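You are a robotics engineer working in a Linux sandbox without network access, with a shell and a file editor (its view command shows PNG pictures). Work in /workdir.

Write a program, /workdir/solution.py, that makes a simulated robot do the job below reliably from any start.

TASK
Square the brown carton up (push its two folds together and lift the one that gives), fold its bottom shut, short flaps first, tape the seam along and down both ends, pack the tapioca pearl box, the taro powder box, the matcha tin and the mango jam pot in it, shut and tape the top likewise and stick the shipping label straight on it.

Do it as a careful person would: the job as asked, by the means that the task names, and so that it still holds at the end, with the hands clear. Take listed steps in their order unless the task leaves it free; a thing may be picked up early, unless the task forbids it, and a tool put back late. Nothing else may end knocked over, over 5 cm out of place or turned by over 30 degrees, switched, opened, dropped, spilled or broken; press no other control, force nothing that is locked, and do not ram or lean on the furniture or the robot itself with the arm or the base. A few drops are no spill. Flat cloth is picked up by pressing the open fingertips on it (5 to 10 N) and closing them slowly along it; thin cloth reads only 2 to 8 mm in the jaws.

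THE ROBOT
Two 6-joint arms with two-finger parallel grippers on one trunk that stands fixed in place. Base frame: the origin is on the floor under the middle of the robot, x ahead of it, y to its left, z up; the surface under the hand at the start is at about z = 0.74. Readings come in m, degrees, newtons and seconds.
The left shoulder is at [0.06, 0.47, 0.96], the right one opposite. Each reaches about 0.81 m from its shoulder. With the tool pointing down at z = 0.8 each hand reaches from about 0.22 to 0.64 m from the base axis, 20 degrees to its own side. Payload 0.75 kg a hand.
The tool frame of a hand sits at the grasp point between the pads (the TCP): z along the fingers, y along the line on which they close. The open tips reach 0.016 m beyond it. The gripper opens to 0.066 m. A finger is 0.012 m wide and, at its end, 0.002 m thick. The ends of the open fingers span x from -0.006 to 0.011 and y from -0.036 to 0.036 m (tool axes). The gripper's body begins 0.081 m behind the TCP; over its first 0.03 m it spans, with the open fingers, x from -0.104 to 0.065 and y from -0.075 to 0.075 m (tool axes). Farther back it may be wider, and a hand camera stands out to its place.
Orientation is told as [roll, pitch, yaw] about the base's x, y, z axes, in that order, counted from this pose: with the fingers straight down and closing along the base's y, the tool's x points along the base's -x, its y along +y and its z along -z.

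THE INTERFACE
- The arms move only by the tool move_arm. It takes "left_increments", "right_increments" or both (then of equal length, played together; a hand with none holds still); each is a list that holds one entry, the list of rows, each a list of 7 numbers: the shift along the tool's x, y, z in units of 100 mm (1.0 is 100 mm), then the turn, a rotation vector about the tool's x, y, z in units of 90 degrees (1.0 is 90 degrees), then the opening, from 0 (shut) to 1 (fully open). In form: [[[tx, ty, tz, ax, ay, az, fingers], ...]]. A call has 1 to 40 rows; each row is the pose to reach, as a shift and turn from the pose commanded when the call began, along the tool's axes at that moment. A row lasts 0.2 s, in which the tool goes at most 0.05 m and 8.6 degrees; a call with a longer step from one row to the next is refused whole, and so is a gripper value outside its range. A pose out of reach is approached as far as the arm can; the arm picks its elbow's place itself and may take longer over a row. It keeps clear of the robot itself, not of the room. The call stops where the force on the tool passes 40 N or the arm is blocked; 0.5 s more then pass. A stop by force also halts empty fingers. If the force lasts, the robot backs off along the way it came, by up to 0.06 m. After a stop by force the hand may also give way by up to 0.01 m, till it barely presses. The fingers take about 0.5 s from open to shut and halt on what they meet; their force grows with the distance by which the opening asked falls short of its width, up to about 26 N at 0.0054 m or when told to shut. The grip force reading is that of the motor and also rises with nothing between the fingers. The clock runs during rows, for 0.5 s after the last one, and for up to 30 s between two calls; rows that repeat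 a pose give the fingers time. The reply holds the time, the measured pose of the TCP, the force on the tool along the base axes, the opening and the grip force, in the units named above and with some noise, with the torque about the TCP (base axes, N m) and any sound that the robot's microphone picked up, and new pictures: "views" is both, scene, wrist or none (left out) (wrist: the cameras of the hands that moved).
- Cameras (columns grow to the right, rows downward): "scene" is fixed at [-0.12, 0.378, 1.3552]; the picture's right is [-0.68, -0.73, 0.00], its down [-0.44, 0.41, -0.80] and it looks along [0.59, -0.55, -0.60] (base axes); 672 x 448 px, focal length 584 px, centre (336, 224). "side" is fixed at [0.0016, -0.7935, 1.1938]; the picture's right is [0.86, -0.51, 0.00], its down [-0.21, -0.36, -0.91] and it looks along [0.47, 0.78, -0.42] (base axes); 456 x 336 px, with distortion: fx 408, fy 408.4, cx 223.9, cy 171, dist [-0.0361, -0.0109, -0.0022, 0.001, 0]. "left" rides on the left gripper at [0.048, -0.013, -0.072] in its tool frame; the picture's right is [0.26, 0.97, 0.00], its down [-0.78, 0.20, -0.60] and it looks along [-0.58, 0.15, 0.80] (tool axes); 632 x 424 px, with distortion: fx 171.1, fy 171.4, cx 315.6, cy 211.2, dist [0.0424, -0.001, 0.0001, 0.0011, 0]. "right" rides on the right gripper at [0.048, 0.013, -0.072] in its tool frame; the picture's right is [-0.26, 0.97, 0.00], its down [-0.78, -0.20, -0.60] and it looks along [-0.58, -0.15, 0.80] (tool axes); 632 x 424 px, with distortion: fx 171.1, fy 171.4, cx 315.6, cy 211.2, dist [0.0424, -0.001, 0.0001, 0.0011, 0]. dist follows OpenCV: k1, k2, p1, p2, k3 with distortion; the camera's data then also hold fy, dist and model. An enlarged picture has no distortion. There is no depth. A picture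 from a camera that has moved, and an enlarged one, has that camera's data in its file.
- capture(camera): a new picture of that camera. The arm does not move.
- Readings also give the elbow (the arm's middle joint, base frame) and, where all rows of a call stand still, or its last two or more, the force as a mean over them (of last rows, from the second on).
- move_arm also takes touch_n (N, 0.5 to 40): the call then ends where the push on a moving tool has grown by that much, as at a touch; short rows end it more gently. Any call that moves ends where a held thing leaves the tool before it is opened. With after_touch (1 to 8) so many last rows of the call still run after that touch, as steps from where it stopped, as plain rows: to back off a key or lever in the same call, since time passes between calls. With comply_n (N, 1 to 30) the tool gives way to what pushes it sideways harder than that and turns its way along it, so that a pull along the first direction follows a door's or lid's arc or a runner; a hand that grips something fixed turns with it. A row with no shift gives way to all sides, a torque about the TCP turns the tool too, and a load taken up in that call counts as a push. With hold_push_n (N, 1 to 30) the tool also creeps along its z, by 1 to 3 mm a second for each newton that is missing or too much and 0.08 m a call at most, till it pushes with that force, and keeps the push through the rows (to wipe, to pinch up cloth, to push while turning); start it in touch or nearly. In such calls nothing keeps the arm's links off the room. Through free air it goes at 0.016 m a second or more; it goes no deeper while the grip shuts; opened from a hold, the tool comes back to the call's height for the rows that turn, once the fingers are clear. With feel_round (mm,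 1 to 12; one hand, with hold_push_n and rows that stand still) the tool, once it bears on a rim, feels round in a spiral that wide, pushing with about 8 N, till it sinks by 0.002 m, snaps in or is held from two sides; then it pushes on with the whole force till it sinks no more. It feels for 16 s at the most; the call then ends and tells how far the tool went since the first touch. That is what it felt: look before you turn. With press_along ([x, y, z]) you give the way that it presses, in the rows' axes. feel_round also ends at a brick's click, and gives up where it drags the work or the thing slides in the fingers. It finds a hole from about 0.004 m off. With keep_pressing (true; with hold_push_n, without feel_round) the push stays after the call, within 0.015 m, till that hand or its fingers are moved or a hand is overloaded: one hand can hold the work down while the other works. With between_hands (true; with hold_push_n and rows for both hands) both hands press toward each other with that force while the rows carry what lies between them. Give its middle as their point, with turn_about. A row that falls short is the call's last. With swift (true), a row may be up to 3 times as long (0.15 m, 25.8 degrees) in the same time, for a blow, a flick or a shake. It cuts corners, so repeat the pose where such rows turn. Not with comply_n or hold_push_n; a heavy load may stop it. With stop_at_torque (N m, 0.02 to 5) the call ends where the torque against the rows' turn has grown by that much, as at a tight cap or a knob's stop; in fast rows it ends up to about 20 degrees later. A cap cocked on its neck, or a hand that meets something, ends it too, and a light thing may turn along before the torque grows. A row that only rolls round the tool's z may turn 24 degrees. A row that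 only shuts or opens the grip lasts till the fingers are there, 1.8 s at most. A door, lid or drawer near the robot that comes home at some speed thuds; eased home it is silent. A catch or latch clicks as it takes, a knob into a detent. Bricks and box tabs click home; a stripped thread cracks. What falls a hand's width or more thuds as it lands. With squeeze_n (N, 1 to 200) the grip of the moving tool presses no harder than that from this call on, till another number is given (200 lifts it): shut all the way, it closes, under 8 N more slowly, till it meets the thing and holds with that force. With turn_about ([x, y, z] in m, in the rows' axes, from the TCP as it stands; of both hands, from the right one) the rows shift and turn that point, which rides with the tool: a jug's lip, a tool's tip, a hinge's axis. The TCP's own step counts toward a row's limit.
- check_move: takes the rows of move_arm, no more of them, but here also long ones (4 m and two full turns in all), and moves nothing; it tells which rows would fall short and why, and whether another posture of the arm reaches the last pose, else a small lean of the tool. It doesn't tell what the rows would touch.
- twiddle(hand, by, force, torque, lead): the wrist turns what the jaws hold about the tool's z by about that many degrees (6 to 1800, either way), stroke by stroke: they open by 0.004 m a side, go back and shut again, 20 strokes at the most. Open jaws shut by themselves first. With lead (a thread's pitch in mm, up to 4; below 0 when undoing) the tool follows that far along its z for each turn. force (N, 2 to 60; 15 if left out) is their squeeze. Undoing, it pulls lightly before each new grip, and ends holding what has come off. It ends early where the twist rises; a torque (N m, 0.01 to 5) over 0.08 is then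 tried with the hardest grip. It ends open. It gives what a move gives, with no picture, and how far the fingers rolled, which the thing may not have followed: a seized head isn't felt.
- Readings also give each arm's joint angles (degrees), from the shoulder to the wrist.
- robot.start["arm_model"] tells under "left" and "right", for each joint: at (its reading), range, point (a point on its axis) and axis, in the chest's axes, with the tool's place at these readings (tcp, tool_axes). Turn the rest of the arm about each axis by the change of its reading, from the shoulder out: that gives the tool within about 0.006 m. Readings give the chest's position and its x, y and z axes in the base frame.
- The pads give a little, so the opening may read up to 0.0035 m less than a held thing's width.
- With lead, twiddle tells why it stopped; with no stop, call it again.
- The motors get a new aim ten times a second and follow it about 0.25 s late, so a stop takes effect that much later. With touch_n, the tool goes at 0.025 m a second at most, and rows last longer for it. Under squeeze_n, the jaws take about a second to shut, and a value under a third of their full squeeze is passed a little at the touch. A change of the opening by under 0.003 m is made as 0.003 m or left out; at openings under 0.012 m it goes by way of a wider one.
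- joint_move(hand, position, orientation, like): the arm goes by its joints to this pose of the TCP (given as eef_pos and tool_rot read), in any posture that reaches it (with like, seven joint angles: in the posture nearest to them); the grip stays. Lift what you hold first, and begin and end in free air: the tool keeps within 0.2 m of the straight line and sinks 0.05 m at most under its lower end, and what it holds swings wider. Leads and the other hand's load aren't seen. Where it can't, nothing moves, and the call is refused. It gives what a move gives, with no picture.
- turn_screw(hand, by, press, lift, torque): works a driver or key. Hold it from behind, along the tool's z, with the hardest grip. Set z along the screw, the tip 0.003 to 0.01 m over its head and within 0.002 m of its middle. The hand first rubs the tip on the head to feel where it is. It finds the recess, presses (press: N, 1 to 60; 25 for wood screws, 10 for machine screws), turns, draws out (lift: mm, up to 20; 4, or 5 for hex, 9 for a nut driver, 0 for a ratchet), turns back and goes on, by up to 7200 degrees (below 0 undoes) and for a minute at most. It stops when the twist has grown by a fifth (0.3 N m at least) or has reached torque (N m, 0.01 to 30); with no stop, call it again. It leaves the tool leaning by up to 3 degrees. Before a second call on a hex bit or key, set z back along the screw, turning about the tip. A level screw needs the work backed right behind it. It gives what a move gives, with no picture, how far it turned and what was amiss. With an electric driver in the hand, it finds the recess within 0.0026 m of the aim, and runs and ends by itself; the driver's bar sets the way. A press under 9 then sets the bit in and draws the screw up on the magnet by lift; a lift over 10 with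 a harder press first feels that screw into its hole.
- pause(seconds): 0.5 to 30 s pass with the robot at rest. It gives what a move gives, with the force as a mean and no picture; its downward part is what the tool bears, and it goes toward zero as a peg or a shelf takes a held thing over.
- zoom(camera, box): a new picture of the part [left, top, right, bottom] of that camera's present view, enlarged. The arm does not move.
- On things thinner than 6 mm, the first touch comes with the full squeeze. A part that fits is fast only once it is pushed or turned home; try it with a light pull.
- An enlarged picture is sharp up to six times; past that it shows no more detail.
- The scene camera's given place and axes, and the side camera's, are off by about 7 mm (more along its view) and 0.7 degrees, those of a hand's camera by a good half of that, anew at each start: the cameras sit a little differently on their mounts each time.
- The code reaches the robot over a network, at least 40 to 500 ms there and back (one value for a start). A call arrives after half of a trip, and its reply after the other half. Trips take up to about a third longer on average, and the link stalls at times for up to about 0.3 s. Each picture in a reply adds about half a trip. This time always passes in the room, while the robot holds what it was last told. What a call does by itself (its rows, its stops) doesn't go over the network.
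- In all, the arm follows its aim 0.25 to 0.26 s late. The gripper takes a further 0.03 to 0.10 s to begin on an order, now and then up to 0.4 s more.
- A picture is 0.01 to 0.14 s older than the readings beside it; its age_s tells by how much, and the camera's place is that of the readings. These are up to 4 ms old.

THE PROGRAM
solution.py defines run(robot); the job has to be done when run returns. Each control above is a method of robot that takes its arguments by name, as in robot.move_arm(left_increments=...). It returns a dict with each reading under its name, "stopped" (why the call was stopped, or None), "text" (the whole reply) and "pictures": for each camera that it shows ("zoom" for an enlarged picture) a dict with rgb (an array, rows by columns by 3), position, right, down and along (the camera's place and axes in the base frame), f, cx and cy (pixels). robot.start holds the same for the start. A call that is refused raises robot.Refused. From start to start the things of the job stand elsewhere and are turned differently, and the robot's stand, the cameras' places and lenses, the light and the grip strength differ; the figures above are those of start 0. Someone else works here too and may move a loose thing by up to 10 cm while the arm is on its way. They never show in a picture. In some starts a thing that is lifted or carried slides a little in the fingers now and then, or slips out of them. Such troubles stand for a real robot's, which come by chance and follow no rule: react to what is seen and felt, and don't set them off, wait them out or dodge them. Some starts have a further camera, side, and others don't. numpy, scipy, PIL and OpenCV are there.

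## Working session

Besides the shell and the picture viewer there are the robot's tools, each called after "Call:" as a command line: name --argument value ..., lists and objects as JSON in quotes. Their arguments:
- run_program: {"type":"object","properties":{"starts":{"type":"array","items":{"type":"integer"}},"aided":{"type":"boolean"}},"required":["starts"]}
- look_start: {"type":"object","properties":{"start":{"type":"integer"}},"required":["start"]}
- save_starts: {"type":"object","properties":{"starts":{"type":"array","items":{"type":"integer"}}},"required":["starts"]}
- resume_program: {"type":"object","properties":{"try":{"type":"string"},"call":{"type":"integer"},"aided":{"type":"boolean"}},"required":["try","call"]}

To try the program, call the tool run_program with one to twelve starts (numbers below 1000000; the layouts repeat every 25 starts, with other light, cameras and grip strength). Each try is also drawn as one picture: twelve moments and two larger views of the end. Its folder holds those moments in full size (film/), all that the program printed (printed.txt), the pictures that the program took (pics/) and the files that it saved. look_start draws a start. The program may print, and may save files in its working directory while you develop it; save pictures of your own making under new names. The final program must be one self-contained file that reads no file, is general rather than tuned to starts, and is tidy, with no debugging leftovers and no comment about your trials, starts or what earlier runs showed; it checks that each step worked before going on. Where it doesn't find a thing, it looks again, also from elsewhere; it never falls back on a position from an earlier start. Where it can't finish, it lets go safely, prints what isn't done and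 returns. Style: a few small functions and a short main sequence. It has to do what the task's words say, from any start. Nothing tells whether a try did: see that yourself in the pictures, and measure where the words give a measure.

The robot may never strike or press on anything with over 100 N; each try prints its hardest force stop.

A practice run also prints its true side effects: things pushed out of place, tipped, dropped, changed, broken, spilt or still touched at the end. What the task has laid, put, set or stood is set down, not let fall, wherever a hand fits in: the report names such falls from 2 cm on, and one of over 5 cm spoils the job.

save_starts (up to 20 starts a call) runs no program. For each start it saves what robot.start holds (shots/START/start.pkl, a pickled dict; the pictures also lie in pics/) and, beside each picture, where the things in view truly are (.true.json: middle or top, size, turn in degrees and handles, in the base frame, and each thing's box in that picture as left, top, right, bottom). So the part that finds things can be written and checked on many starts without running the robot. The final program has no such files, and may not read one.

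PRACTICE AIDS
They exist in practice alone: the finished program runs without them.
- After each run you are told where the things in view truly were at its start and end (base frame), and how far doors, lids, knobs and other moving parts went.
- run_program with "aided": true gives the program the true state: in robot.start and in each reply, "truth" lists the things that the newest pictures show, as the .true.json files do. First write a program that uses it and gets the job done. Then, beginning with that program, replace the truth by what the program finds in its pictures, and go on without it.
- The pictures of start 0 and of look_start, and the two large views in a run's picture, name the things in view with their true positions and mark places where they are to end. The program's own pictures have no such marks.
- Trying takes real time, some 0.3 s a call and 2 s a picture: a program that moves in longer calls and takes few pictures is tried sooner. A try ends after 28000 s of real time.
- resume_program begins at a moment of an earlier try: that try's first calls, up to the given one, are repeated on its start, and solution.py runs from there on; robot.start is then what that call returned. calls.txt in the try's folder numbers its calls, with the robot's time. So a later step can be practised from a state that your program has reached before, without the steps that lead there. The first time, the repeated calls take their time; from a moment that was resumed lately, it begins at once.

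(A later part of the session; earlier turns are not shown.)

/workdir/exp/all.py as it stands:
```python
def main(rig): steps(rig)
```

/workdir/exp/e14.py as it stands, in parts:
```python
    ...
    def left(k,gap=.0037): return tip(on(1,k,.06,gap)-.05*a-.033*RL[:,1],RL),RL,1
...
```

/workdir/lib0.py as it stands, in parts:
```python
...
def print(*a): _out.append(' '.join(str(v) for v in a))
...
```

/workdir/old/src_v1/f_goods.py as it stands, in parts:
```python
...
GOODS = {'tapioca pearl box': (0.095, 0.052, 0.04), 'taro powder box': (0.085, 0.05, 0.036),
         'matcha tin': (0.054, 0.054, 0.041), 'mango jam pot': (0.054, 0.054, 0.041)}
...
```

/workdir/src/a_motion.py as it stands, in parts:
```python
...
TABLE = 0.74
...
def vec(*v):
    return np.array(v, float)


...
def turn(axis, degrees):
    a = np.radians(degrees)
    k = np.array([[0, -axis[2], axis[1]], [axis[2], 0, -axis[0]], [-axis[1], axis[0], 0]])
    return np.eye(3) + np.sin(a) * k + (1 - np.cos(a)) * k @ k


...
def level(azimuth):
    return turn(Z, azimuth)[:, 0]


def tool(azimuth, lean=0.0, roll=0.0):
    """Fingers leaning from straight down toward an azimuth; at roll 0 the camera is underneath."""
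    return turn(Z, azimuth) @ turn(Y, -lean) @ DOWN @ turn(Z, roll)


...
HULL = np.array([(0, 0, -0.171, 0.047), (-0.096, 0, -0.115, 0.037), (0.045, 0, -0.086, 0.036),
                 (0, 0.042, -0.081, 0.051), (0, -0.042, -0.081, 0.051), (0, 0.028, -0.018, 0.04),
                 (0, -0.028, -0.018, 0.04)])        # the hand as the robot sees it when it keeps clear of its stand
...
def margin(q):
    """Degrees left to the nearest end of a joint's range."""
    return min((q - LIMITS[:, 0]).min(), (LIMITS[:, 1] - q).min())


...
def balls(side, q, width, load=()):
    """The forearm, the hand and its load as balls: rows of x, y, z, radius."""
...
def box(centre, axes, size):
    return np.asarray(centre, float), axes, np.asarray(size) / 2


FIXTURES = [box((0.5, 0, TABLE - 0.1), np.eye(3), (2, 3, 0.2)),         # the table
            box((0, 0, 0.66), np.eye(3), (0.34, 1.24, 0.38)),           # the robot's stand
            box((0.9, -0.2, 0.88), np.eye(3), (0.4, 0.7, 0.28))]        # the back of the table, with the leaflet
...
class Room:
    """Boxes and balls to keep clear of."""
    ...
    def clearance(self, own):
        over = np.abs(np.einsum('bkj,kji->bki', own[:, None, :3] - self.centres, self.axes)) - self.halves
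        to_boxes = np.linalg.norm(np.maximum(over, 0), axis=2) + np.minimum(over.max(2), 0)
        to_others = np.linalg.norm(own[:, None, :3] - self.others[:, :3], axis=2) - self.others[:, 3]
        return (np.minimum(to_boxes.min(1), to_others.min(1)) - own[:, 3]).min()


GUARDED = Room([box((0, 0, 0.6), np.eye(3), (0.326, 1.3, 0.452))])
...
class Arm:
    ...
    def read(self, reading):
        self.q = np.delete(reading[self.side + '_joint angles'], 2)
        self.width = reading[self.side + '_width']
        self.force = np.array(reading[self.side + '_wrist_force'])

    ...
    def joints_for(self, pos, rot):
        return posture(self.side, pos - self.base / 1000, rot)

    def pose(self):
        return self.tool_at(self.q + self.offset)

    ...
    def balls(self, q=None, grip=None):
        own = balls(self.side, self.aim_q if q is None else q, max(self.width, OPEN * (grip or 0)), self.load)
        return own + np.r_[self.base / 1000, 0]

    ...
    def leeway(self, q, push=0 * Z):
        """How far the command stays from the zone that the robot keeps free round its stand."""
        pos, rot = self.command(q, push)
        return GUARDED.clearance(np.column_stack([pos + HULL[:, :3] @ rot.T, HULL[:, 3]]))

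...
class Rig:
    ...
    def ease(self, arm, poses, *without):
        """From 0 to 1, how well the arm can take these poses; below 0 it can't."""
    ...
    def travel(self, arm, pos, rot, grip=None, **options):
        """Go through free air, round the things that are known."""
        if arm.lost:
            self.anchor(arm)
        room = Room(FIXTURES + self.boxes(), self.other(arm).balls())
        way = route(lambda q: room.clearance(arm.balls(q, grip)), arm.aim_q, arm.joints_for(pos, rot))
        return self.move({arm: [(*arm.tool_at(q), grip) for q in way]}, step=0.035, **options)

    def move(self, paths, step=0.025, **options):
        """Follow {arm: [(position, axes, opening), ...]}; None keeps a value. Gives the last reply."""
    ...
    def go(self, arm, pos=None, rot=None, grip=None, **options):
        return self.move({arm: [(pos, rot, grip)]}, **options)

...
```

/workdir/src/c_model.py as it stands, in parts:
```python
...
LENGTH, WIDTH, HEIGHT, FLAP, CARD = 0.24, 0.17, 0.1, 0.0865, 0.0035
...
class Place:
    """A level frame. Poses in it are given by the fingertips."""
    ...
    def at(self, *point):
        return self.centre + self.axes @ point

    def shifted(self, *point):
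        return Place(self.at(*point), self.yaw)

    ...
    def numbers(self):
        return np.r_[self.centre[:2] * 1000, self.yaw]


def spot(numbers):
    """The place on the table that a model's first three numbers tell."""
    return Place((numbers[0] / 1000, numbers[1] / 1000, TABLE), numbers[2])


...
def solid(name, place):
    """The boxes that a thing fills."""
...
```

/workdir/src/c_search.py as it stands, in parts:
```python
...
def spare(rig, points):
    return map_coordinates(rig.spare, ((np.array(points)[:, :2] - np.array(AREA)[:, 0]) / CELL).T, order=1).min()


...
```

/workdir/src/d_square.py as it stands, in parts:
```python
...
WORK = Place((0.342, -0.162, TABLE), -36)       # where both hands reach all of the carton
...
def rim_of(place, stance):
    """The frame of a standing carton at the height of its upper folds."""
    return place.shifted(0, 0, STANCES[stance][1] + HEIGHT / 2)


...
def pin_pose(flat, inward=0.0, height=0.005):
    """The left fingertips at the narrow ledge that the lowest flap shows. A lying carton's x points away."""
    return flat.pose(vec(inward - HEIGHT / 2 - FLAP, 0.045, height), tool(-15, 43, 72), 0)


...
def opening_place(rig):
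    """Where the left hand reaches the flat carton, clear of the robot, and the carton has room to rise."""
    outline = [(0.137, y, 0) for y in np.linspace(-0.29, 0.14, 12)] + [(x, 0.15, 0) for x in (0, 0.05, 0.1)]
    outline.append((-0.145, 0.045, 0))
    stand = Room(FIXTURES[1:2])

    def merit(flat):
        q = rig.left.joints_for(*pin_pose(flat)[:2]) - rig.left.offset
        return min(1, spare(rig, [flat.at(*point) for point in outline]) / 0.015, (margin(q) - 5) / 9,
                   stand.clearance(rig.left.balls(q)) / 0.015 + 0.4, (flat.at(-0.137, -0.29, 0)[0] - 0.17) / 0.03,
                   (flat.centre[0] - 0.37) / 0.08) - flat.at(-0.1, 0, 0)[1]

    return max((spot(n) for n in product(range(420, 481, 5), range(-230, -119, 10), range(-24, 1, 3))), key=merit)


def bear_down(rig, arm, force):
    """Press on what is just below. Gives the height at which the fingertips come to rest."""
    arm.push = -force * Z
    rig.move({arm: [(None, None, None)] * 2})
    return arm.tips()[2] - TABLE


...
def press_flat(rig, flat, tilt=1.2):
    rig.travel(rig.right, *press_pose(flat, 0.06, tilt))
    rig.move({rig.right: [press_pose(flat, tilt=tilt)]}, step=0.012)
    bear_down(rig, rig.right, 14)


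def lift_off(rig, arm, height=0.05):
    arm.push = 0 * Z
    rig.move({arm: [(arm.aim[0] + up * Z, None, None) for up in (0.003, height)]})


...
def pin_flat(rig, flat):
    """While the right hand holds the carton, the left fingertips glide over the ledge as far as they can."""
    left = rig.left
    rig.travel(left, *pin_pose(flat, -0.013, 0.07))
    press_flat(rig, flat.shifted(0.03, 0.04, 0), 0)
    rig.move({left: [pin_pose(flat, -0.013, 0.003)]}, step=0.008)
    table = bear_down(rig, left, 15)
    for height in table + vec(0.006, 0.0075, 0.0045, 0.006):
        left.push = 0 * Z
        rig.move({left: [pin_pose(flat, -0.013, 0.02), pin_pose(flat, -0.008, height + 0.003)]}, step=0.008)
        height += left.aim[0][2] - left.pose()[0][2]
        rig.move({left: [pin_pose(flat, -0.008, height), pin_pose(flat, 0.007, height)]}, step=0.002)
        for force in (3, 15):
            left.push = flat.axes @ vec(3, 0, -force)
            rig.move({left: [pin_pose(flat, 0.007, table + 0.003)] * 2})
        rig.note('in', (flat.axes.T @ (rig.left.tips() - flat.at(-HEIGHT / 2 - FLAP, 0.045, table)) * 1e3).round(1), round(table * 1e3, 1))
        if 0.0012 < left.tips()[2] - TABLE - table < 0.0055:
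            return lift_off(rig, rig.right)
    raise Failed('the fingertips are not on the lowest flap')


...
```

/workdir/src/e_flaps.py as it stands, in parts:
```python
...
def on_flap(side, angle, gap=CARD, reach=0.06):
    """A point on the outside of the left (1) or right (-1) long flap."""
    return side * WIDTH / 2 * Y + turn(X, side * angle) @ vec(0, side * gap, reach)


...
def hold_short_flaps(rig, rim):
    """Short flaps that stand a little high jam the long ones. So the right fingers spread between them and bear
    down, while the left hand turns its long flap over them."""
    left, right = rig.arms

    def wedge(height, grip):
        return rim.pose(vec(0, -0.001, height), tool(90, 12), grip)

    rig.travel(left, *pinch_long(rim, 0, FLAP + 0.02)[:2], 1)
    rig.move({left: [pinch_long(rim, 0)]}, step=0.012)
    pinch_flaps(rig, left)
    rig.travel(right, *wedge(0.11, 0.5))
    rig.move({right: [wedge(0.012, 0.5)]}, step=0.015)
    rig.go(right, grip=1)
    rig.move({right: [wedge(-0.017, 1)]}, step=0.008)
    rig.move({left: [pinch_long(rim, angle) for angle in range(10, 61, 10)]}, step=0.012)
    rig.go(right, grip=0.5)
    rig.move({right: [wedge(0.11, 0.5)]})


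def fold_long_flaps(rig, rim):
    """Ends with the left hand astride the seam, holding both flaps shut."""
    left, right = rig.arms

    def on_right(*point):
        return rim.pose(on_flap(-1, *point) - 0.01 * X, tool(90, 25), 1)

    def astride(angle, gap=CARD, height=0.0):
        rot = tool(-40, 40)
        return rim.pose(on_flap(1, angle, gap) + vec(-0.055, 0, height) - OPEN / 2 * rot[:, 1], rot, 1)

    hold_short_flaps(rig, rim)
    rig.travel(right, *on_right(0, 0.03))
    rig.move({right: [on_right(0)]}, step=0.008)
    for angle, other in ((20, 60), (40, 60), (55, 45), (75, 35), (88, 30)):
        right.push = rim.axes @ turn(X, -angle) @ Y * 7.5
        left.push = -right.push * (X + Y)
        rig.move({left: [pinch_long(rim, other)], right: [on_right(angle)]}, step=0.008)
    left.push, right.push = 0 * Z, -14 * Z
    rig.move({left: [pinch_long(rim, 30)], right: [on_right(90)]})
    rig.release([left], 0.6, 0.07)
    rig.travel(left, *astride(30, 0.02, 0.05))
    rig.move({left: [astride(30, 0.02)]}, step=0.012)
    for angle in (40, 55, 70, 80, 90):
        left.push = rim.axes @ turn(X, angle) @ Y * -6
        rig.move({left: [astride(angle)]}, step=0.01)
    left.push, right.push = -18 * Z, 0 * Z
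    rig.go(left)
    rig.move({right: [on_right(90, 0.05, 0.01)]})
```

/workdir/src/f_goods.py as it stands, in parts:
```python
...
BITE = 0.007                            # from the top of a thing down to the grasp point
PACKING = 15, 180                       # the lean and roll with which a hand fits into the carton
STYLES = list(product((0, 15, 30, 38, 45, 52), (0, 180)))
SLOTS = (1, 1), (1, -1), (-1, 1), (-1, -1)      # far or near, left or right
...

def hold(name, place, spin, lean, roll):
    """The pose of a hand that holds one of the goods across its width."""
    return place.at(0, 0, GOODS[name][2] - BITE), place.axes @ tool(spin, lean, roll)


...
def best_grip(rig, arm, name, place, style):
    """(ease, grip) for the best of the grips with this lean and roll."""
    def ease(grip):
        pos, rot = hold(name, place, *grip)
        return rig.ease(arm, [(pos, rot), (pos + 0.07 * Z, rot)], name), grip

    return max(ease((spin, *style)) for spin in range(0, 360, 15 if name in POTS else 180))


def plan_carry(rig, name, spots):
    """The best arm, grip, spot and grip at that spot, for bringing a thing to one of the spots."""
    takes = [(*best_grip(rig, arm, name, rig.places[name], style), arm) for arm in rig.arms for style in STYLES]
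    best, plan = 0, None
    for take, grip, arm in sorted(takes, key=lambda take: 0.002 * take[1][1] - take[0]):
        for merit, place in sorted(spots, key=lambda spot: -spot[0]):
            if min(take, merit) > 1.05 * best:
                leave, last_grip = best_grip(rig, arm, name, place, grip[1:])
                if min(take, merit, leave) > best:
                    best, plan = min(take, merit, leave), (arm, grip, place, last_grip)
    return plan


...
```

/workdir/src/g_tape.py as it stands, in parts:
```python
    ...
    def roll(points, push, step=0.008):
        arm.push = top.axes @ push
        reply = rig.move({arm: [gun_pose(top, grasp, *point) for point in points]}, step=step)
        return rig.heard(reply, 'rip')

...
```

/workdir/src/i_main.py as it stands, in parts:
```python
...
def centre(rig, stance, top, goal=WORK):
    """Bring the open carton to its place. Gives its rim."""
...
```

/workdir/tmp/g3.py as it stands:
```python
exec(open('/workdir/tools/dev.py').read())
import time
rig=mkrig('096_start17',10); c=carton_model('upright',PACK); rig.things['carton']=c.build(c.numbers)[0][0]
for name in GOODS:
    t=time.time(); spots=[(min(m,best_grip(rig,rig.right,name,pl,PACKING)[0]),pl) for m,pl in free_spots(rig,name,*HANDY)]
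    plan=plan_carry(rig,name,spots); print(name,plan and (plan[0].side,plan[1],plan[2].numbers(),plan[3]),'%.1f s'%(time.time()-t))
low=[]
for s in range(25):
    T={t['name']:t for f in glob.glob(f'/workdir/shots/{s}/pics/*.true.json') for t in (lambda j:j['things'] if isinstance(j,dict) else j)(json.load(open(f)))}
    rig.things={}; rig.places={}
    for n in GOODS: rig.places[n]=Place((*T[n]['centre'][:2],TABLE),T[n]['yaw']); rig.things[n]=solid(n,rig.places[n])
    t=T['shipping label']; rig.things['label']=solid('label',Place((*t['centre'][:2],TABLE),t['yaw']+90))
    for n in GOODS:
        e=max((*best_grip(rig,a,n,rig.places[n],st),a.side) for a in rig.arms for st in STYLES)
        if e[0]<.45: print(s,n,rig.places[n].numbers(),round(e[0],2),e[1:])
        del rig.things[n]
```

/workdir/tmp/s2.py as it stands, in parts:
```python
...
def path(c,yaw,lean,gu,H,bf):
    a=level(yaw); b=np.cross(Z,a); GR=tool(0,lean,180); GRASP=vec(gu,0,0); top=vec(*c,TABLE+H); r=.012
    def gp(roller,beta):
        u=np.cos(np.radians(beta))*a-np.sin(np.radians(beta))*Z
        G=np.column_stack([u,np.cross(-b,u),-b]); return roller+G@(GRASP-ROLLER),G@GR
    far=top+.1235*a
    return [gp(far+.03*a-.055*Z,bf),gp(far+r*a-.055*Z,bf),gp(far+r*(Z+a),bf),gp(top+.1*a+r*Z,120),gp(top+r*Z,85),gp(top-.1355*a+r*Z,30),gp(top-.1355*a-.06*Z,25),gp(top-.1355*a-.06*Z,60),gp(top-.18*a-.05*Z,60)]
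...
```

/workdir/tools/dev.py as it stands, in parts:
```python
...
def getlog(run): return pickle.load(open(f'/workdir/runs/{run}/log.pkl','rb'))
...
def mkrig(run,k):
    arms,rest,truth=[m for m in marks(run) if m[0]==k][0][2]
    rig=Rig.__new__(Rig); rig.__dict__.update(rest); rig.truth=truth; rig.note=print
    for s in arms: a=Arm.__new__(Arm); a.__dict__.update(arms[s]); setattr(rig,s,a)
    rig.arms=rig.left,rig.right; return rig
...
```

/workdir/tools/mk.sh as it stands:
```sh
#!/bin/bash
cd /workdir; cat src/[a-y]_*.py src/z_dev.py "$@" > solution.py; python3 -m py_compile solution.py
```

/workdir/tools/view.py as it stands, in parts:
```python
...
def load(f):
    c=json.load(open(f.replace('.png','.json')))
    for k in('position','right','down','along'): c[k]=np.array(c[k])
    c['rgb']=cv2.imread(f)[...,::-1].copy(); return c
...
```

```bash
cd /workdir && cat > tmp/ko4.py <<'E'
exec(open('/workdir/tools/dev.py').read())
for run,ns in(('096_start5',(80,81,82,83,84,147)),('096_start8',(95,96,97)),('096_start0',(512,513,514))):
    L=getlog(run)
    for e in L:
        if e['n'] in ns:
            a=e['arms']['left']; pos,rot=a['sent']
            v=GUARDED.clearance(np.column_stack([pos+HULL[:,:3]@rot.T,HULL[:,3]]))
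            print(run,e['n'],'lee',round(v*1e3),'aim',a['aim'][0],'sent',pos,'push',a['push'],'short' in e['reply']['text'])
E
python3 tmp/ko4.py; sed -n 1,40p runs/096_start5/out.txt | cut -c1-150
```

```text
096_start5 80 lee 11 aim [ 0.305 -0.122  0.755] sent [ 0.299 -0.136  0.768] push [0. 0. 0.] False
096_start5 81 lee -2 aim [ 0.305 -0.122  0.755] sent [ 0.295 -0.123  0.741] push [ -0.  -0. -15.] True
096_start5 82 lee 8 aim [ 0.303 -0.122  0.753] sent [ 0.296 -0.136  0.766] push [0. 0. 0.] False
096_start5 83 lee 2 aim [ 0.285 -0.109  0.808] sent [ 0.279 -0.119  0.831] push [0. 0. 0.] True
096_start5 84 lee 150 aim [ 0.285 -0.109  0.97 ] sent [ 0.281 -0.116  1.001] push [0. 0. 0.] True
096_start5 147 lee -2 aim [ 0.305 -0.122  0.755] sent [ 0.295 -0.123  0.741] push [ -0.  -0. -15.] True
096_start8 95 lee 20 aim [ 0.323 -0.102  0.755] sent [ 0.311 -0.125  0.77 ] push [0. 0. 0.] False
096_start8 96 lee 4 aim [ 0.323 -0.102  0.755] sent [ 0.308 -0.112  0.744] push [ -0.  -0. -15.] True
096_start8 97 lee 31 aim [ 0.328 -0.104  0.765] sent [ 0.318 -0.124  0.78 ] push [0. 0. 0.] False
096_start0 512 lee 4 aim [ 0.281 -0.083  0.878] sent [ 0.28  -0.091  0.883] push [0. 0. 0.] False
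096_start0 513 lee 4 aim [ 0.281 -0.083  0.878] sent [ 0.28  -0.091  0.883] push [0. 0. 0.] False
096_start0 514 lee -1 aim [ 0.281 -0.083  0.878] sent [ 0.249 -0.107  0.884] push [-4.271 -5.606  0.   ] True
== 0 survey at call 0
[48] flat [409.4 -88.9  12.7] share 0.97
[48] tapioc 294 165 87 sh 0.75 e -4 -2 -1  
[48] taro p 327 340 78 sh 0.84 e -3 -2 0  
[48] matcha 389 102 -7 sh 0.96 e -4 -3 -7  
[48] mango  486 373 -9 sh 0.66 e -1 -2 -9  
[48] label 544 203 6 sh 0.77 e -3 -4 -1  
[48] tape g 362 -552 27 sh 0.59 e -7 -3 0  
== 1 make_room at call 48
[51] tape g 362 -555 27 sh 0.72 e -8 -6 0  
[58] tape g 370 -647 0 sh 0.73 e -8 -6 0  
[58] goal [ 435. -220.  -21.]
== 2 open_carton at call 58
[64] carton 410 -89 13 sh 0.98 e -4 -3 0  
[75] carton 436 -225 -22 sh 0.98 e -6 -4 -1  
[81] TEXT left hand out of reach, approached as far as the arm can: row 1 (row 1: the arm would meet the robot's body; short by 0.015 m and 2.0 degree
[81] RETRY a pose is out of reach
[83] TEXT left hand out of reach, approached as far as the arm can: row 1 (row 1: the arm would meet the robot's body; short by 0.007 m and 0.0 degree
[84] TEXT left hand out of reach, approached as far as the arm can: row 1 (row 1: the arm would meet the robot's body; short by 0.008 m and 0.0 degree
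[141] carton 436 -225 -21 sh 0.98 e -6 -4 0  
[147] TEXT left hand out of reach, approached as far as the arm can: row 1 (row 1: the arm would meet the robot's body; short by 0.011 m and 1.0 degre
[151] in [ 3.1 -2.8  2.5] 2.2
[163] agrees [ 452.1 -217.9  -22.2   27.4   -1.3   -0.4    0.9   -0.4   -0.5   -1.3   -2.6    0. ] share 0.79
== 3 stand_sleeve at call 172
[179] carton 455 -193 -20 41 sh 0.88 e -5 -4 0 rw=41 
== 4 square_up at call 187
[193] carton 361 -143 -36 54 sh 0.96 e -6 -3 -1 rw=54 
[220] carton 341 -152 -36 86 sh 0.98 e -6 -3 0 rw=86 
== 5 fold_short at call 220
[226] carton 341 -152 -36 86 sh 0.98 e -6 -3 0 rw=86 
== 6 fold_long at call 248
[254] carton 343 -156 -36 89 sh 0.96 e -5 -1 0 lbf=82 rbf=85 
== 7 tape at call 284
[293] carton 347 -157 -34 89 sh 0.98 e -6 -5 0  TOUR
[296] tape g 370 -647 0 sh 0.69 e -8 -6 -1  
[318] TEXT heard: snap
[318] rips [1, 4, 4, 1]
[327] tape g 372 -646 0 sh 0.76 e -9 -6 0  
== 8 lay_on_end at call 327
[333] carton 347 -155 -34 89 sh 0.93 e -5 -4 0  
```

```bash
cd /workdir && python3 - <<'E'
p='src/d_square.py'; s=open(p).read()
s=s.replace('''    stand = Room(FIXTURES[1:2])

    def merit(flat):
        q = rig.left.joints_for(*pin_pose(flat)[:2]) - rig.left.offset
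        return min(1, spare(rig, [flat.at(*point) for point in outline]) / 0.015, (margin(q) - 5) / 9,
                   stand.clearance(rig.left.balls(q)) / 0.015 + 0.4, (flat.at(-0.137, -0.29, 0)[0] - 0.17) / 0.03,
                   (flat.centre[0] - 0.37) / 0.08) - flat.at(-0.1, 0, 0)[1]
''','''
    def merit(flat):
        q = rig.left.joints_for(*pin_pose(flat, -0.012, 0.001)[:2])
        return min(1, spare(rig, [flat.at(*point) for point in outline]) / 0.015, (margin(q - rig.left.offset) - 5) / 9,
                   rig.left.leeway(q, -9 * Z) / 0.02, (flat.at(-0.137, -0.29, 0)[0] - 0.17) / 0.03,
                   (flat.centre[0] - 0.37) / 0.08) - flat.at(-0.1, 0, 0)[1]
''')
s=s.replace('''    rig.travel(left, *pin_pose(flat, -0.013, 0.07))
    press_flat(rig, flat.shifted(0.03, 0.04, 0), 0)
    rig.move({left: [pin_pose(flat, -0.013, 0.003)]}, step=0.008)
    table = bear_down(rig, left, 15)
''','''    rig.travel(left, *pin_pose(flat, -0.012, 0.07))
    press_flat(rig, flat.shifted(0.03, 0.04, 0), 0)
    rig.move({left: [pin_pose(flat, -0.012, 0.001)]}, step=0.008)
    table = bear_down(rig, left, 9)
''')
s=s.replace("pin_pose(flat, -0.013, 0.02)","pin_pose(flat, -0.012, 0.02)")
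s=s.replace('''        for force in (3, 15):
            left.push = flat.axes @ vec(3, 0, -force)
            rig.move({left: [pin_pose(flat, 0.007, table + 0.003)] * 2})
''','''        for force in (3, 10):
            left.push = flat.axes @ vec(3, 0, -force)
            rig.move({left: [pin_pose(flat, 0.007, table + 0.002)] * 2})
''')
s=s.replace('''            return lift_off(rig, rig.right)
''','''            left.push -= 4.5 * Z
            rig.go(left)
            return lift_off(rig, rig.right)
''')
open(p,'w').write(s)
E
cat > tmp/op.py <<'E'
exec(open('/workdir/tools/dev.py').read())
import os
for d in sorted(glob.glob('runs/09[06]_*')):
    run=os.path.basename(d)
    try: rig=mkrig(run,1)
    except Exception as e: continue
    if rig.spare is None: continue
    L=rig.left; g=opening_place(rig)
    def lw(flat,inw,h,f): return round(1e3*L.leeway(L.joints_for(*pin_pose(flat,inw,h)[:2]),flat.axes@f))
    outline = [(0.137, y, 0) for y in np.linspace(-0.29, 0.14, 12)] + [(x, 0.15, 0) for x in (0, 0.05, 0.1)]+[(-0.145, 0.045, 0)]
    print(run,g.numbers(),'touch',lw(g,-.012,.001,-9*Z),'pin',lw(g,.007,.003,vec(3,0,-15)),'margin',round(margin(L.joints_for(*pin_pose(g)[:2])-L.offset)),'spare',round(1e3*spare(rig,[g.at(*p) for p in outline])))
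E
python3 tmp/op.py
cat > tmp/lf2.py <<'E'
exec(open('/workdir/tools/dev.py').read())
rigs=[mkrig(r,2) for r in('096_start0','096_start5','096_start8','096_start14','096_start17','090_start1','090_start18','090_start20')]
def gap(a,b): return (np.linalg.norm(a[:,None,:3]-b[:,:3],axis=2)-a[:,None,3]-b[:,3]).min()
for x,lean in((-.085,50),(-.085,40),(-.085,30),(-.07,50),(-.07,40),(-.07,30),(-.1,35),(-.1,25)):
  for amax in(60,52):
    out=[]
    for stance in('on its flaps','upright'):
      res=[]
      for rig in rigs:
        L,Rr=rig.arms; L.width=.004
        rim=rim_of(WORK,stance); body=Room([box(rim.at(0,0,-.1),rim.axes,(.247,.177,.2))]); rf=Room([box(rim.at(0,-.087,.043),rim.axes,(.24,.004,.087))])
        P=[rim.pose(on_flap(1,a,CARD/2,.054)+x*X,turn(X,a)@tool(0,lean,180)) for a in(0,30,amax)]
        Q=[L.joints_for(*p[:2]) for p in P]; B=[L.balls(q) for q in Q]
        w=Rr.balls(Rr.joints_for(*rim.pose(vec(0,0,-.017),tool(90,12))[:2]),1)
        pr=[Rr.balls(Rr.joints_for(*rim.pose(on_flap(-1,a)-.01*X,tool(90,25))[:2]),1) for a in(0,20,40)]
        res.append((min(map(margin,Q)),min(L.leeway(q) for q in Q)*1e3,min(L.leeway(q,-rim.axes@Y*7) for q in Q)*1e3,min(body.clearance(b[:7]) for b in B)*1e3,min(rf.clearance(b) for b in B)*1e3,min(gap(b,w) for b in B)*1e3,min(gap(B[2],p) for p in pr)*1e3))
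      out.append(np.min(res,0).round().astype(int))
    print(x,lean,amax,*out)
print('margin, keepout, keepoutFF, body, right flap, wedge, right push')
E
python3 tmp/lf2.py
```

```text
090_start0 [ 450. -220.  -24.] touch 36 pin 59 margin 13 spare 28
090_start1 [ 450. -220.  -24.] touch 42 pin 67 margin 13 spare 91
090_start17 [ 450. -220.  -24.] touch 48 pin 72 margin 13 spare 48
090_start18 [ 450. -220.  -24.] touch 43 pin 70 margin 13 spare 89
090_start20 [ 450. -220.  -24.] touch 43 pin 67 margin 13 spare 97
090_start5 [ 435. -230.  -24.] touch 15 pin 35 margin 13 spare 15
090_start8 [ 455. -210.  -24.] touch 22 pin 44 margin 14 spare 32
096_start0 [ 450. -220.  -24.] touch 36 pin 58 margin 13 spare 28
096_start14 [ 450. -220.  -24.] touch 40 pin 65 margin 14 spare 76
096_start17 [ 450. -220.  -24.] touch 48 pin 71 margin 13 spare 44
096_start5 [ 435. -230.  -24.] touch 15 pin 35 margin 12 spare 14
096_start8 [ 455. -210.  -24.] touch 22 pin 44 margin 14 spare 34
-0.085 50 60 [20 89 85 15 18 24 33] [12 14  3 15 18 24 33]
-0.085 50 52 [ 25 106 101  24  31  22  35] [17 29 20 24 31 22 35]
-0.085 40 60 [10 96 91  7 14 10 15] [ 4 21 10  7 14 10 15]
-0.085 40 52 [ 16 114 109  21  19   7  18] [11 37 28 21 19  7 18]
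-0.085 30 60 [-9 98 92  7 19 -1 19] [-9 26 14  6 13 -3 12]
-0.085 30 52 [ -9 119 112  21  14  -5  14] [-9 45 34 21  4 -8  4]
-0.07 50 60 [18 93 86  1 18 10 20] [10 22  6  1 18 10 20]
-0.07 50 52 [ 22 110 103  13  25   7  23] [15 32 23 13 25  7 23]
-0.07 40 60 [  2 100  92  -3   7  -3   4] [-1 28 12 -3  7 -3  4]
-0.07 40 52 [ 12 118 110  15  11  -6   7] [ 7 44 31 15 11 -6  7]
-0.07 30 60 [ -9 100  92   0  20 -10  18] [ -9  33  17   1  14 -13  12]
-0.07 30 52 [ -9 120 112  17  16 -15  15] [ -9  51  36  19   8 -17   5]
-0.1 35 60 [ 4 96 92 15 13 15 20] [ 1 18 11 15 13 15 20]
-0.1 35 52 [ 14 115 111  28  22  13  22] [ 9 36 30 28 22 13 22]
-0.1 25 60 [-9 96 92 17 29  8 30] [-9 23 14 15 22  5 23]
-0.1 25 52 [ -9 117 111  28  23   3  25] [-9 43 34 27 12 -1 14]
margin, keepout, keepoutFF, body, right flap, wedge, right push
```

```bash
cd /workdir && python3 - <<'E'
p='src/e_flaps.py'; s=open(p).read()
s=s.replace("for angle in range(10, 61, 10)]","for angle in range(12, 53, 10)]")
s=s.replace("((20, 60), (40, 60), (55, 45), (75, 35), (88, 30))","((20, 52), (40, 52), (55, 45), (75, 35), (88, 30))")
open(p,'w').write(s)
p='src/f_goods.py'; s=open(p).read()
s=s.replace("STYLES = list(product((0, 15, 30, 38, 45, 52), (0, 180)))","STYLES = list(product((0, 15, 30, 38, 45, 52), (0, 180), (0, 16, -16)))     # lean, roll and sideways swing")
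s=s.replace('''def hold(name, place, spin, lean, roll):
    """The pose of a hand that holds one of the goods across its width."""
    return place.at(0, 0, GOODS[name][2] - BITE), place.axes @ tool(spin, lean, roll)
''','''def hold(name, place, spin, lean, roll, swing=0):
    """The pose of a hand that holds one of the goods across its width."""
    return place.at(0, 0, GOODS[name][2] - BITE), place.axes @ turn(level(spin), swing) @ tool(spin, lean, roll)
''')
s=s.replace('''    """(ease, grip) for the best of the grips with this lean and roll."""''','''    """(ease, grip) for the best of the grips of this style."""''')
s=s.replace('''    takes = [(*best_grip(rig, arm, name, rig.places[name], style), arm) for arm in rig.arms for style in STYLES]
    best, plan = 0, None
    for take, grip, arm in sorted(takes, key=lambda take: 0.002 * take[1][1] - take[0]):
        for merit, place in sorted(spots, key=lambda spot: -spot[0]):
            if min(take, merit) > 1.05 * best:
                leave, last_grip = best_grip(rig, arm, name, place, grip[1:])
''','''    takes = [(*best_grip(rig, arm, name, rig.places[name], style), arm) for arm in rig.arms for style in STYLES]
    takes = [(take * (0.5 if grip[3] else 1), grip, arm) for take, grip, arm in takes]
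    best, plan = 0, None
    for take, grip, arm in sorted(takes, key=lambda take: 0.002 * take[1][1] - take[0]):
        for merit, place in sorted(spots, key=lambda spot: -spot[0]):
            if min(take, merit) > 1.05 * best:
                leave, last_grip = best_grip(rig, arm, name, place, grip[1:3])
''')
open(p,'w').write(s)
E
python3 tmp/g3.py
```

```text
tapioca pearl box ('left', (0, 15, 180, 0), array([360.,   0.,   0.]), (0, 15, 180)) 0.6 s
taro powder box ('left', (180, 15, 0, 16), array([360.,   0.,  15.]), (0, 15, 0)) 0.5 s
matcha tin ('left', (315, 30, 0, 0), array([360.,   0.,   0.]), (330, 30, 0)) 2.7 s
mango jam pot ('left', (345, 15, 0, 0), array([360.,   0.,   0.]), (300, 15, 0)) 3.9 s
4 taro powder box [583. -25. -10.] -0.0 ((0, 30, 180, 16), 'right')
8 matcha tin [618. -57. -35.] 0.3 ((75, 45, 0, 0), 'right')
11 tapioca pearl box [471.  86.  93.] 0.41 ((180, 0, 180, 0), 'left')
15 matcha tin [632. -84.  42.] 0.33 ((345, 45, 180, 0), 'right')
24 mango jam pot [ 632.  -94. -115.] 0.36 ((120, 45, 180, 16), 'right')
```

```bash
cd /workdir && cat > tmp/g4.py <<'E'
exec(open('/workdir/tools/dev.py').read())
rig=mkrig('096_start17',10)
for s,n in((4,'taro powder box'),(17,'taro powder box'),(2,'taro powder box'),(11,'tapioca pearl box')):
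    T={t['name']:t for f in glob.glob(f'/workdir/shots/{s}/pics/*.true.json') for t in (lambda j:j['things'] if isinstance(j,dict) else j)(json.load(open(f)))}
    rig.things={}; rig.places={}
    for m in GOODS: rig.places[m]=Place((*T[m]['centre'][:2],TABLE),T[m]['yaw']); rig.things[m]=solid(m,rig.places[m])
    t=T['shipping label']; rig.things['label']=solid('label',Place((*t['centre'][:2],TABLE),t['yaw']+90))
    print(s,{m[:5]:p.numbers().round() for m,p in rig.places.items()},t['centre'])
    for off in(0,.015,.025):
      R=[]
      for a in rig.arms:
        for spin,lean,roll,sw in product((0,180),range(0,61,5),(0,180),(0,10,-10,16,-16,24,-24)):
            pos,rot=hold(n,rig.places[n],spin,lean,roll,sw); pos=pos-off*level(rig.places[n].yaw+spin)
            q=a.joints_for(pos,rot); R.append((round(rig.ease(a,[(pos,rot),(pos+.07*Z,rot)],n),2),a.side,spin,lean,roll,sw,q.round()))
      for swmax in(0,16,24): print('  off',off,max((r for r in R if abs(r[5])<=swmax),key=lambda r:r[0]))
E
python3 tmp/g4.py
```

```text
4 {'tapio': array([361.,  68.,   8.]), 'taro ': array([583., -25., -10.]), 'match': array([ 513.,  220., -114.]), 'mango': array([294., 175., 174.])} [0.555, 0.09, 0.815]
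  off 0 (np.float64(-0.37), 'left', 0, 60, 0, 0, array([ 53.,  76.,  34., -67.,  40.,  86.]))
  off 0 (np.float64(-0.0), 'right', 0, 30, 0, 16, array([ 45.,  67.,  40., -23.,  46.,  71.]))
  off 0 (np.float64(0.19), 'right', 0, 30, 0, 24, array([ 44.,  62.,  51., -22.,  32.,  75.]))
  off 0.015 (np.float64(-0.2), 'left', 0, 60, 0, 0, array([ 54.,  72.,  43., -72.,  39.,  93.]))
  off 0.015 (np.float64(-0.02), 'left', 0, 60, 0, -16, array([ 52.,  68.,  53., -86.,  28., 121.]))
  off 0.015 (np.float64(0.22), 'right', 0, 25, 0, 24, array([ 44.,  61.,  53., -13.,  34.,  68.]))
  off 0.025 (np.float64(-0.11), 'left', 0, 55, 0, 0, array([ 54.,  70.,  45., -64.,  39.,  86.]))
  off 0.025 (np.float64(-0.0), 'left', 0, 60, 0, -10, array([ 53.,  67.,  54., -83.,  32., 114.]))
  off 0.025 (np.float64(0.22), 'right', 0, 20, 0, 24, array([43., 60., 52., -4., 37., 60.]))
17 {'tapio': array([399., 216., 129.]), 'taro ': array([538.,  78.,  83.]), 'match': array([621., 297., 153.]), 'mango': array([ 359.,   91., -119.])} [0.651, 0.131, 0.815]
  off 0 (np.float64(0.02), 'left', 180, 20, 0, 0, array([ 34.,  65.,  39.,  19.,  68., -70.]))
  off 0 (np.float64(0.55), 'left', 180, 25, 0, 16, array([ 34.,  53.,  67.,  25.,  37., -83.]))
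  off 0 (np.float64(0.67), 'left', 180, 25, 0, 24, array([ 36.,  50.,  74.,  27.,  25., -88.]))
  off 0.015 (np.float64(-0.05), 'left', 180, 10, 0, 0, array([ 35.,  68.,  31.,   9.,  76., -64.]))
  off 0.015 (np.float64(0.49), 'left', 180, 10, 0, 16, array([ 38.,  54.,  61.,   1.,  46., -61.]))
  off 0.015 (np.float64(0.69), 'left', 180, 15, 0, 24, array([ 38.,  50.,  73.,   3.,  29., -65.]))
  off 0.025 (np.float64(-0.16), 'right', 0, 55, 0, 0, array([ 39.,  71.,  42.,  62.,  40., -85.]))
  off 0.025 (np.float64(0.4), 'left', 180, 0, 0, 16, array([ 40.,  57.,  55., -11.,  55., -52.]))
  off 0.025 (np.float64(0.67), 'left', 180, 10, 0, 24, array([ 38.,  50.,  72.,  -6.,  33., -56.]))
2 {'tapio': array([346., 150.,  42.]), 'taro ': array([ 224.,  114., -103.]), 'match': array([457.,  60., -95.]), 'mango': array([294., 315.,  16.])} [0.582, 0.11, 0.815]
  off 0 (np.float64(-0.01), 'right', 180, 40, 0, 0, array([ 74.,  46.,  86.,  14.,   8., -16.]))
  off 0 (np.float64(0.17), 'left', 0, 25, 0, -16, array([ 51.,  30., 116.,  48.,  41., -87.]))
  off 0 (np.float64(0.3), 'left', 0, 15, 0, -24, array([ 52.,  34., 105.,  33.,  55., -71.]))
  off 0.015 (np.float64(-0.04), 'left', 0, 60, 0, 0, array([  40.,   37.,  135.,  112.,   56., -171.]))
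  off 0.015 (np.float64(0.2), 'left', 0, 5, 0, -16, array([ 56.,  32., 107.,  19.,  52., -59.]))
  off 0.015 (np.float64(0.2), 'left', 0, 5, 0, -16, array([ 56.,  32., 107.,  19.,  52., -59.]))
  off 0.025 (np.float64(0.03), 'left', 0, 60, 0, 0, array([  38.,   36.,  136.,  110.,   57., -171.]))
  off 0.025 (np.float64(0.21), 'left', 0, 10, 0, -10, array([ 55.,  27., 115.,  22.,  41., -64.]))
  off 0.025 (np.float64(0.21), 'left', 0, 10, 0, -10, array([ 55.,  27., 115.,  22.,  41., -64.]))
11 {'tapio': array([471.,  86.,  93.]), 'taro ': array([355., 346., -26.]), 'match': array([327., 196., 133.]), 'mango': array([374.,  91., -83.])} [0.577, 0.166, 0.815]
  off 0 (np.float64(0.53), 'left', 180, 5, 0, 0, array([ 42.,  54.,  59.,   4.,  64., -47.]))
  off 0 (np.float64(0.59), 'left', 0, 0, 0, -10, array([ 46.,  52.,  64.,  -9.,  58., 143.]))
  off 0 (np.float64(0.59), 'left', 0, 0, 0, -10, array([ 46.,  52.,  64.,  -9.,  58., 143.]))
  off 0.015 (np.float64(0.29), 'left', 0, 0, 0, 0, array([ 44.,  60.,  47.,  -0.,  73., 137.]))
  off 0.015 (np.float64(0.52), 'left', 0, 0, 0, -10, array([ 47.,  54.,  59.,  -9.,  61., 143.]))
  off 0.015 (np.float64(0.52), 'left', 0, 0, 0, -10, array([ 47.,  54.,  59.,  -9.,  61., 143.]))
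  off 0.025 (np.float64(0.19), 'left', 0, 0, 0, 0, array([ 45.,  62.,  42.,  -0.,  76., 138.]))
  off 0.025 (np.float64(0.55), 'left', 0, 0, 0, -16, array([ 49.,  53.,  62., -15.,  56., 149.]))
  off 0.025 (np.float64(0.55), 'left', 0, 0, 0, -16, array([ 49.,  53.,  62., -15.,  56., 149.]))
```

```bash
cd /workdir && python3 - <<'E'
p='src/f_goods.py'; s=open(p).read()
s=s.replace("(0, 16, -16)))","(0, 13, -13, 21, -21)))")
s=s.replace('''    return place.at(0, 0, GOODS[name][2] - BITE), place.axes @ turn(level(spin), swing) @ tool(spin, lean, roll)
''','''    swung = place.axes @ turn(level(spin), swing)
    return place.at(0, 0, GOODS[name][2] - BITE) + 0.011 * swung[:, 2] * (X + Y), swung @ tool(spin, lean, roll)
''')
s=s.replace("take * (0.5 if grip[3] else 1)","take * (1 - abs(grip[3]) / 30)")
open(p,'w').write(s)
E
python3 tmp/g3.py; tools/mk.sh exp/all.py
```

```text
tapioca pearl box ('left', (0, 15, 180, 0), array([360.,   0.,   0.]), (0, 15, 180)) 0.6 s
taro powder box ('left', (180, 15, 0, 13), array([360.,   0.,  15.]), (0, 15, 0)) 0.5 s
matcha tin ('left', (315, 30, 0, 0), array([360.,   0.,   0.]), (330, 30, 0)) 2.9 s
mango jam pot ('left', (345, 15, 0, 0), array([360.,   0.,   0.]), (300, 15, 0)) 3.8 s
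4 taro powder box [583. -25. -10.] 0.17 ((0, 30, 180, 21), 'right')
8 matcha tin [618. -57. -35.] 0.31 ((105, 45, 180, -21), 'right')
11 tapioca pearl box [471.  86.  93.] 0.41 ((180, 0, 180, 0), 'left')
15 matcha tin [632. -84.  42.] 0.33 ((15, 45, 180, -13), 'right')
24 mango jam pot [ 632.  -94. -115.] 0.38 ((120, 38, 180, 21), 'right')
```

```bash
cd /workdir && ls runs/096_start14 runs/096_start14/film; ls runs/096_start14/pics | tail -8
```

```text
runs/096_start14:
calls.txt
film
film.png
log.pkl
marks.pkl
out.txt
pics
printed.txt
solution.py

runs/096_start14/film:
00_0s.png
01_46s.png
02_105s.png
03_173s.png
04_247s.png
05_358s.png
06_569s.png
07_789s.png
08_975s.png
09_1147s.png
10_1421s.png
11_1638s.png
694_right.json
694_right.png
698_left.json
698_left.png
700_right.json
700_right.png
702_left.json
702_left.png
```

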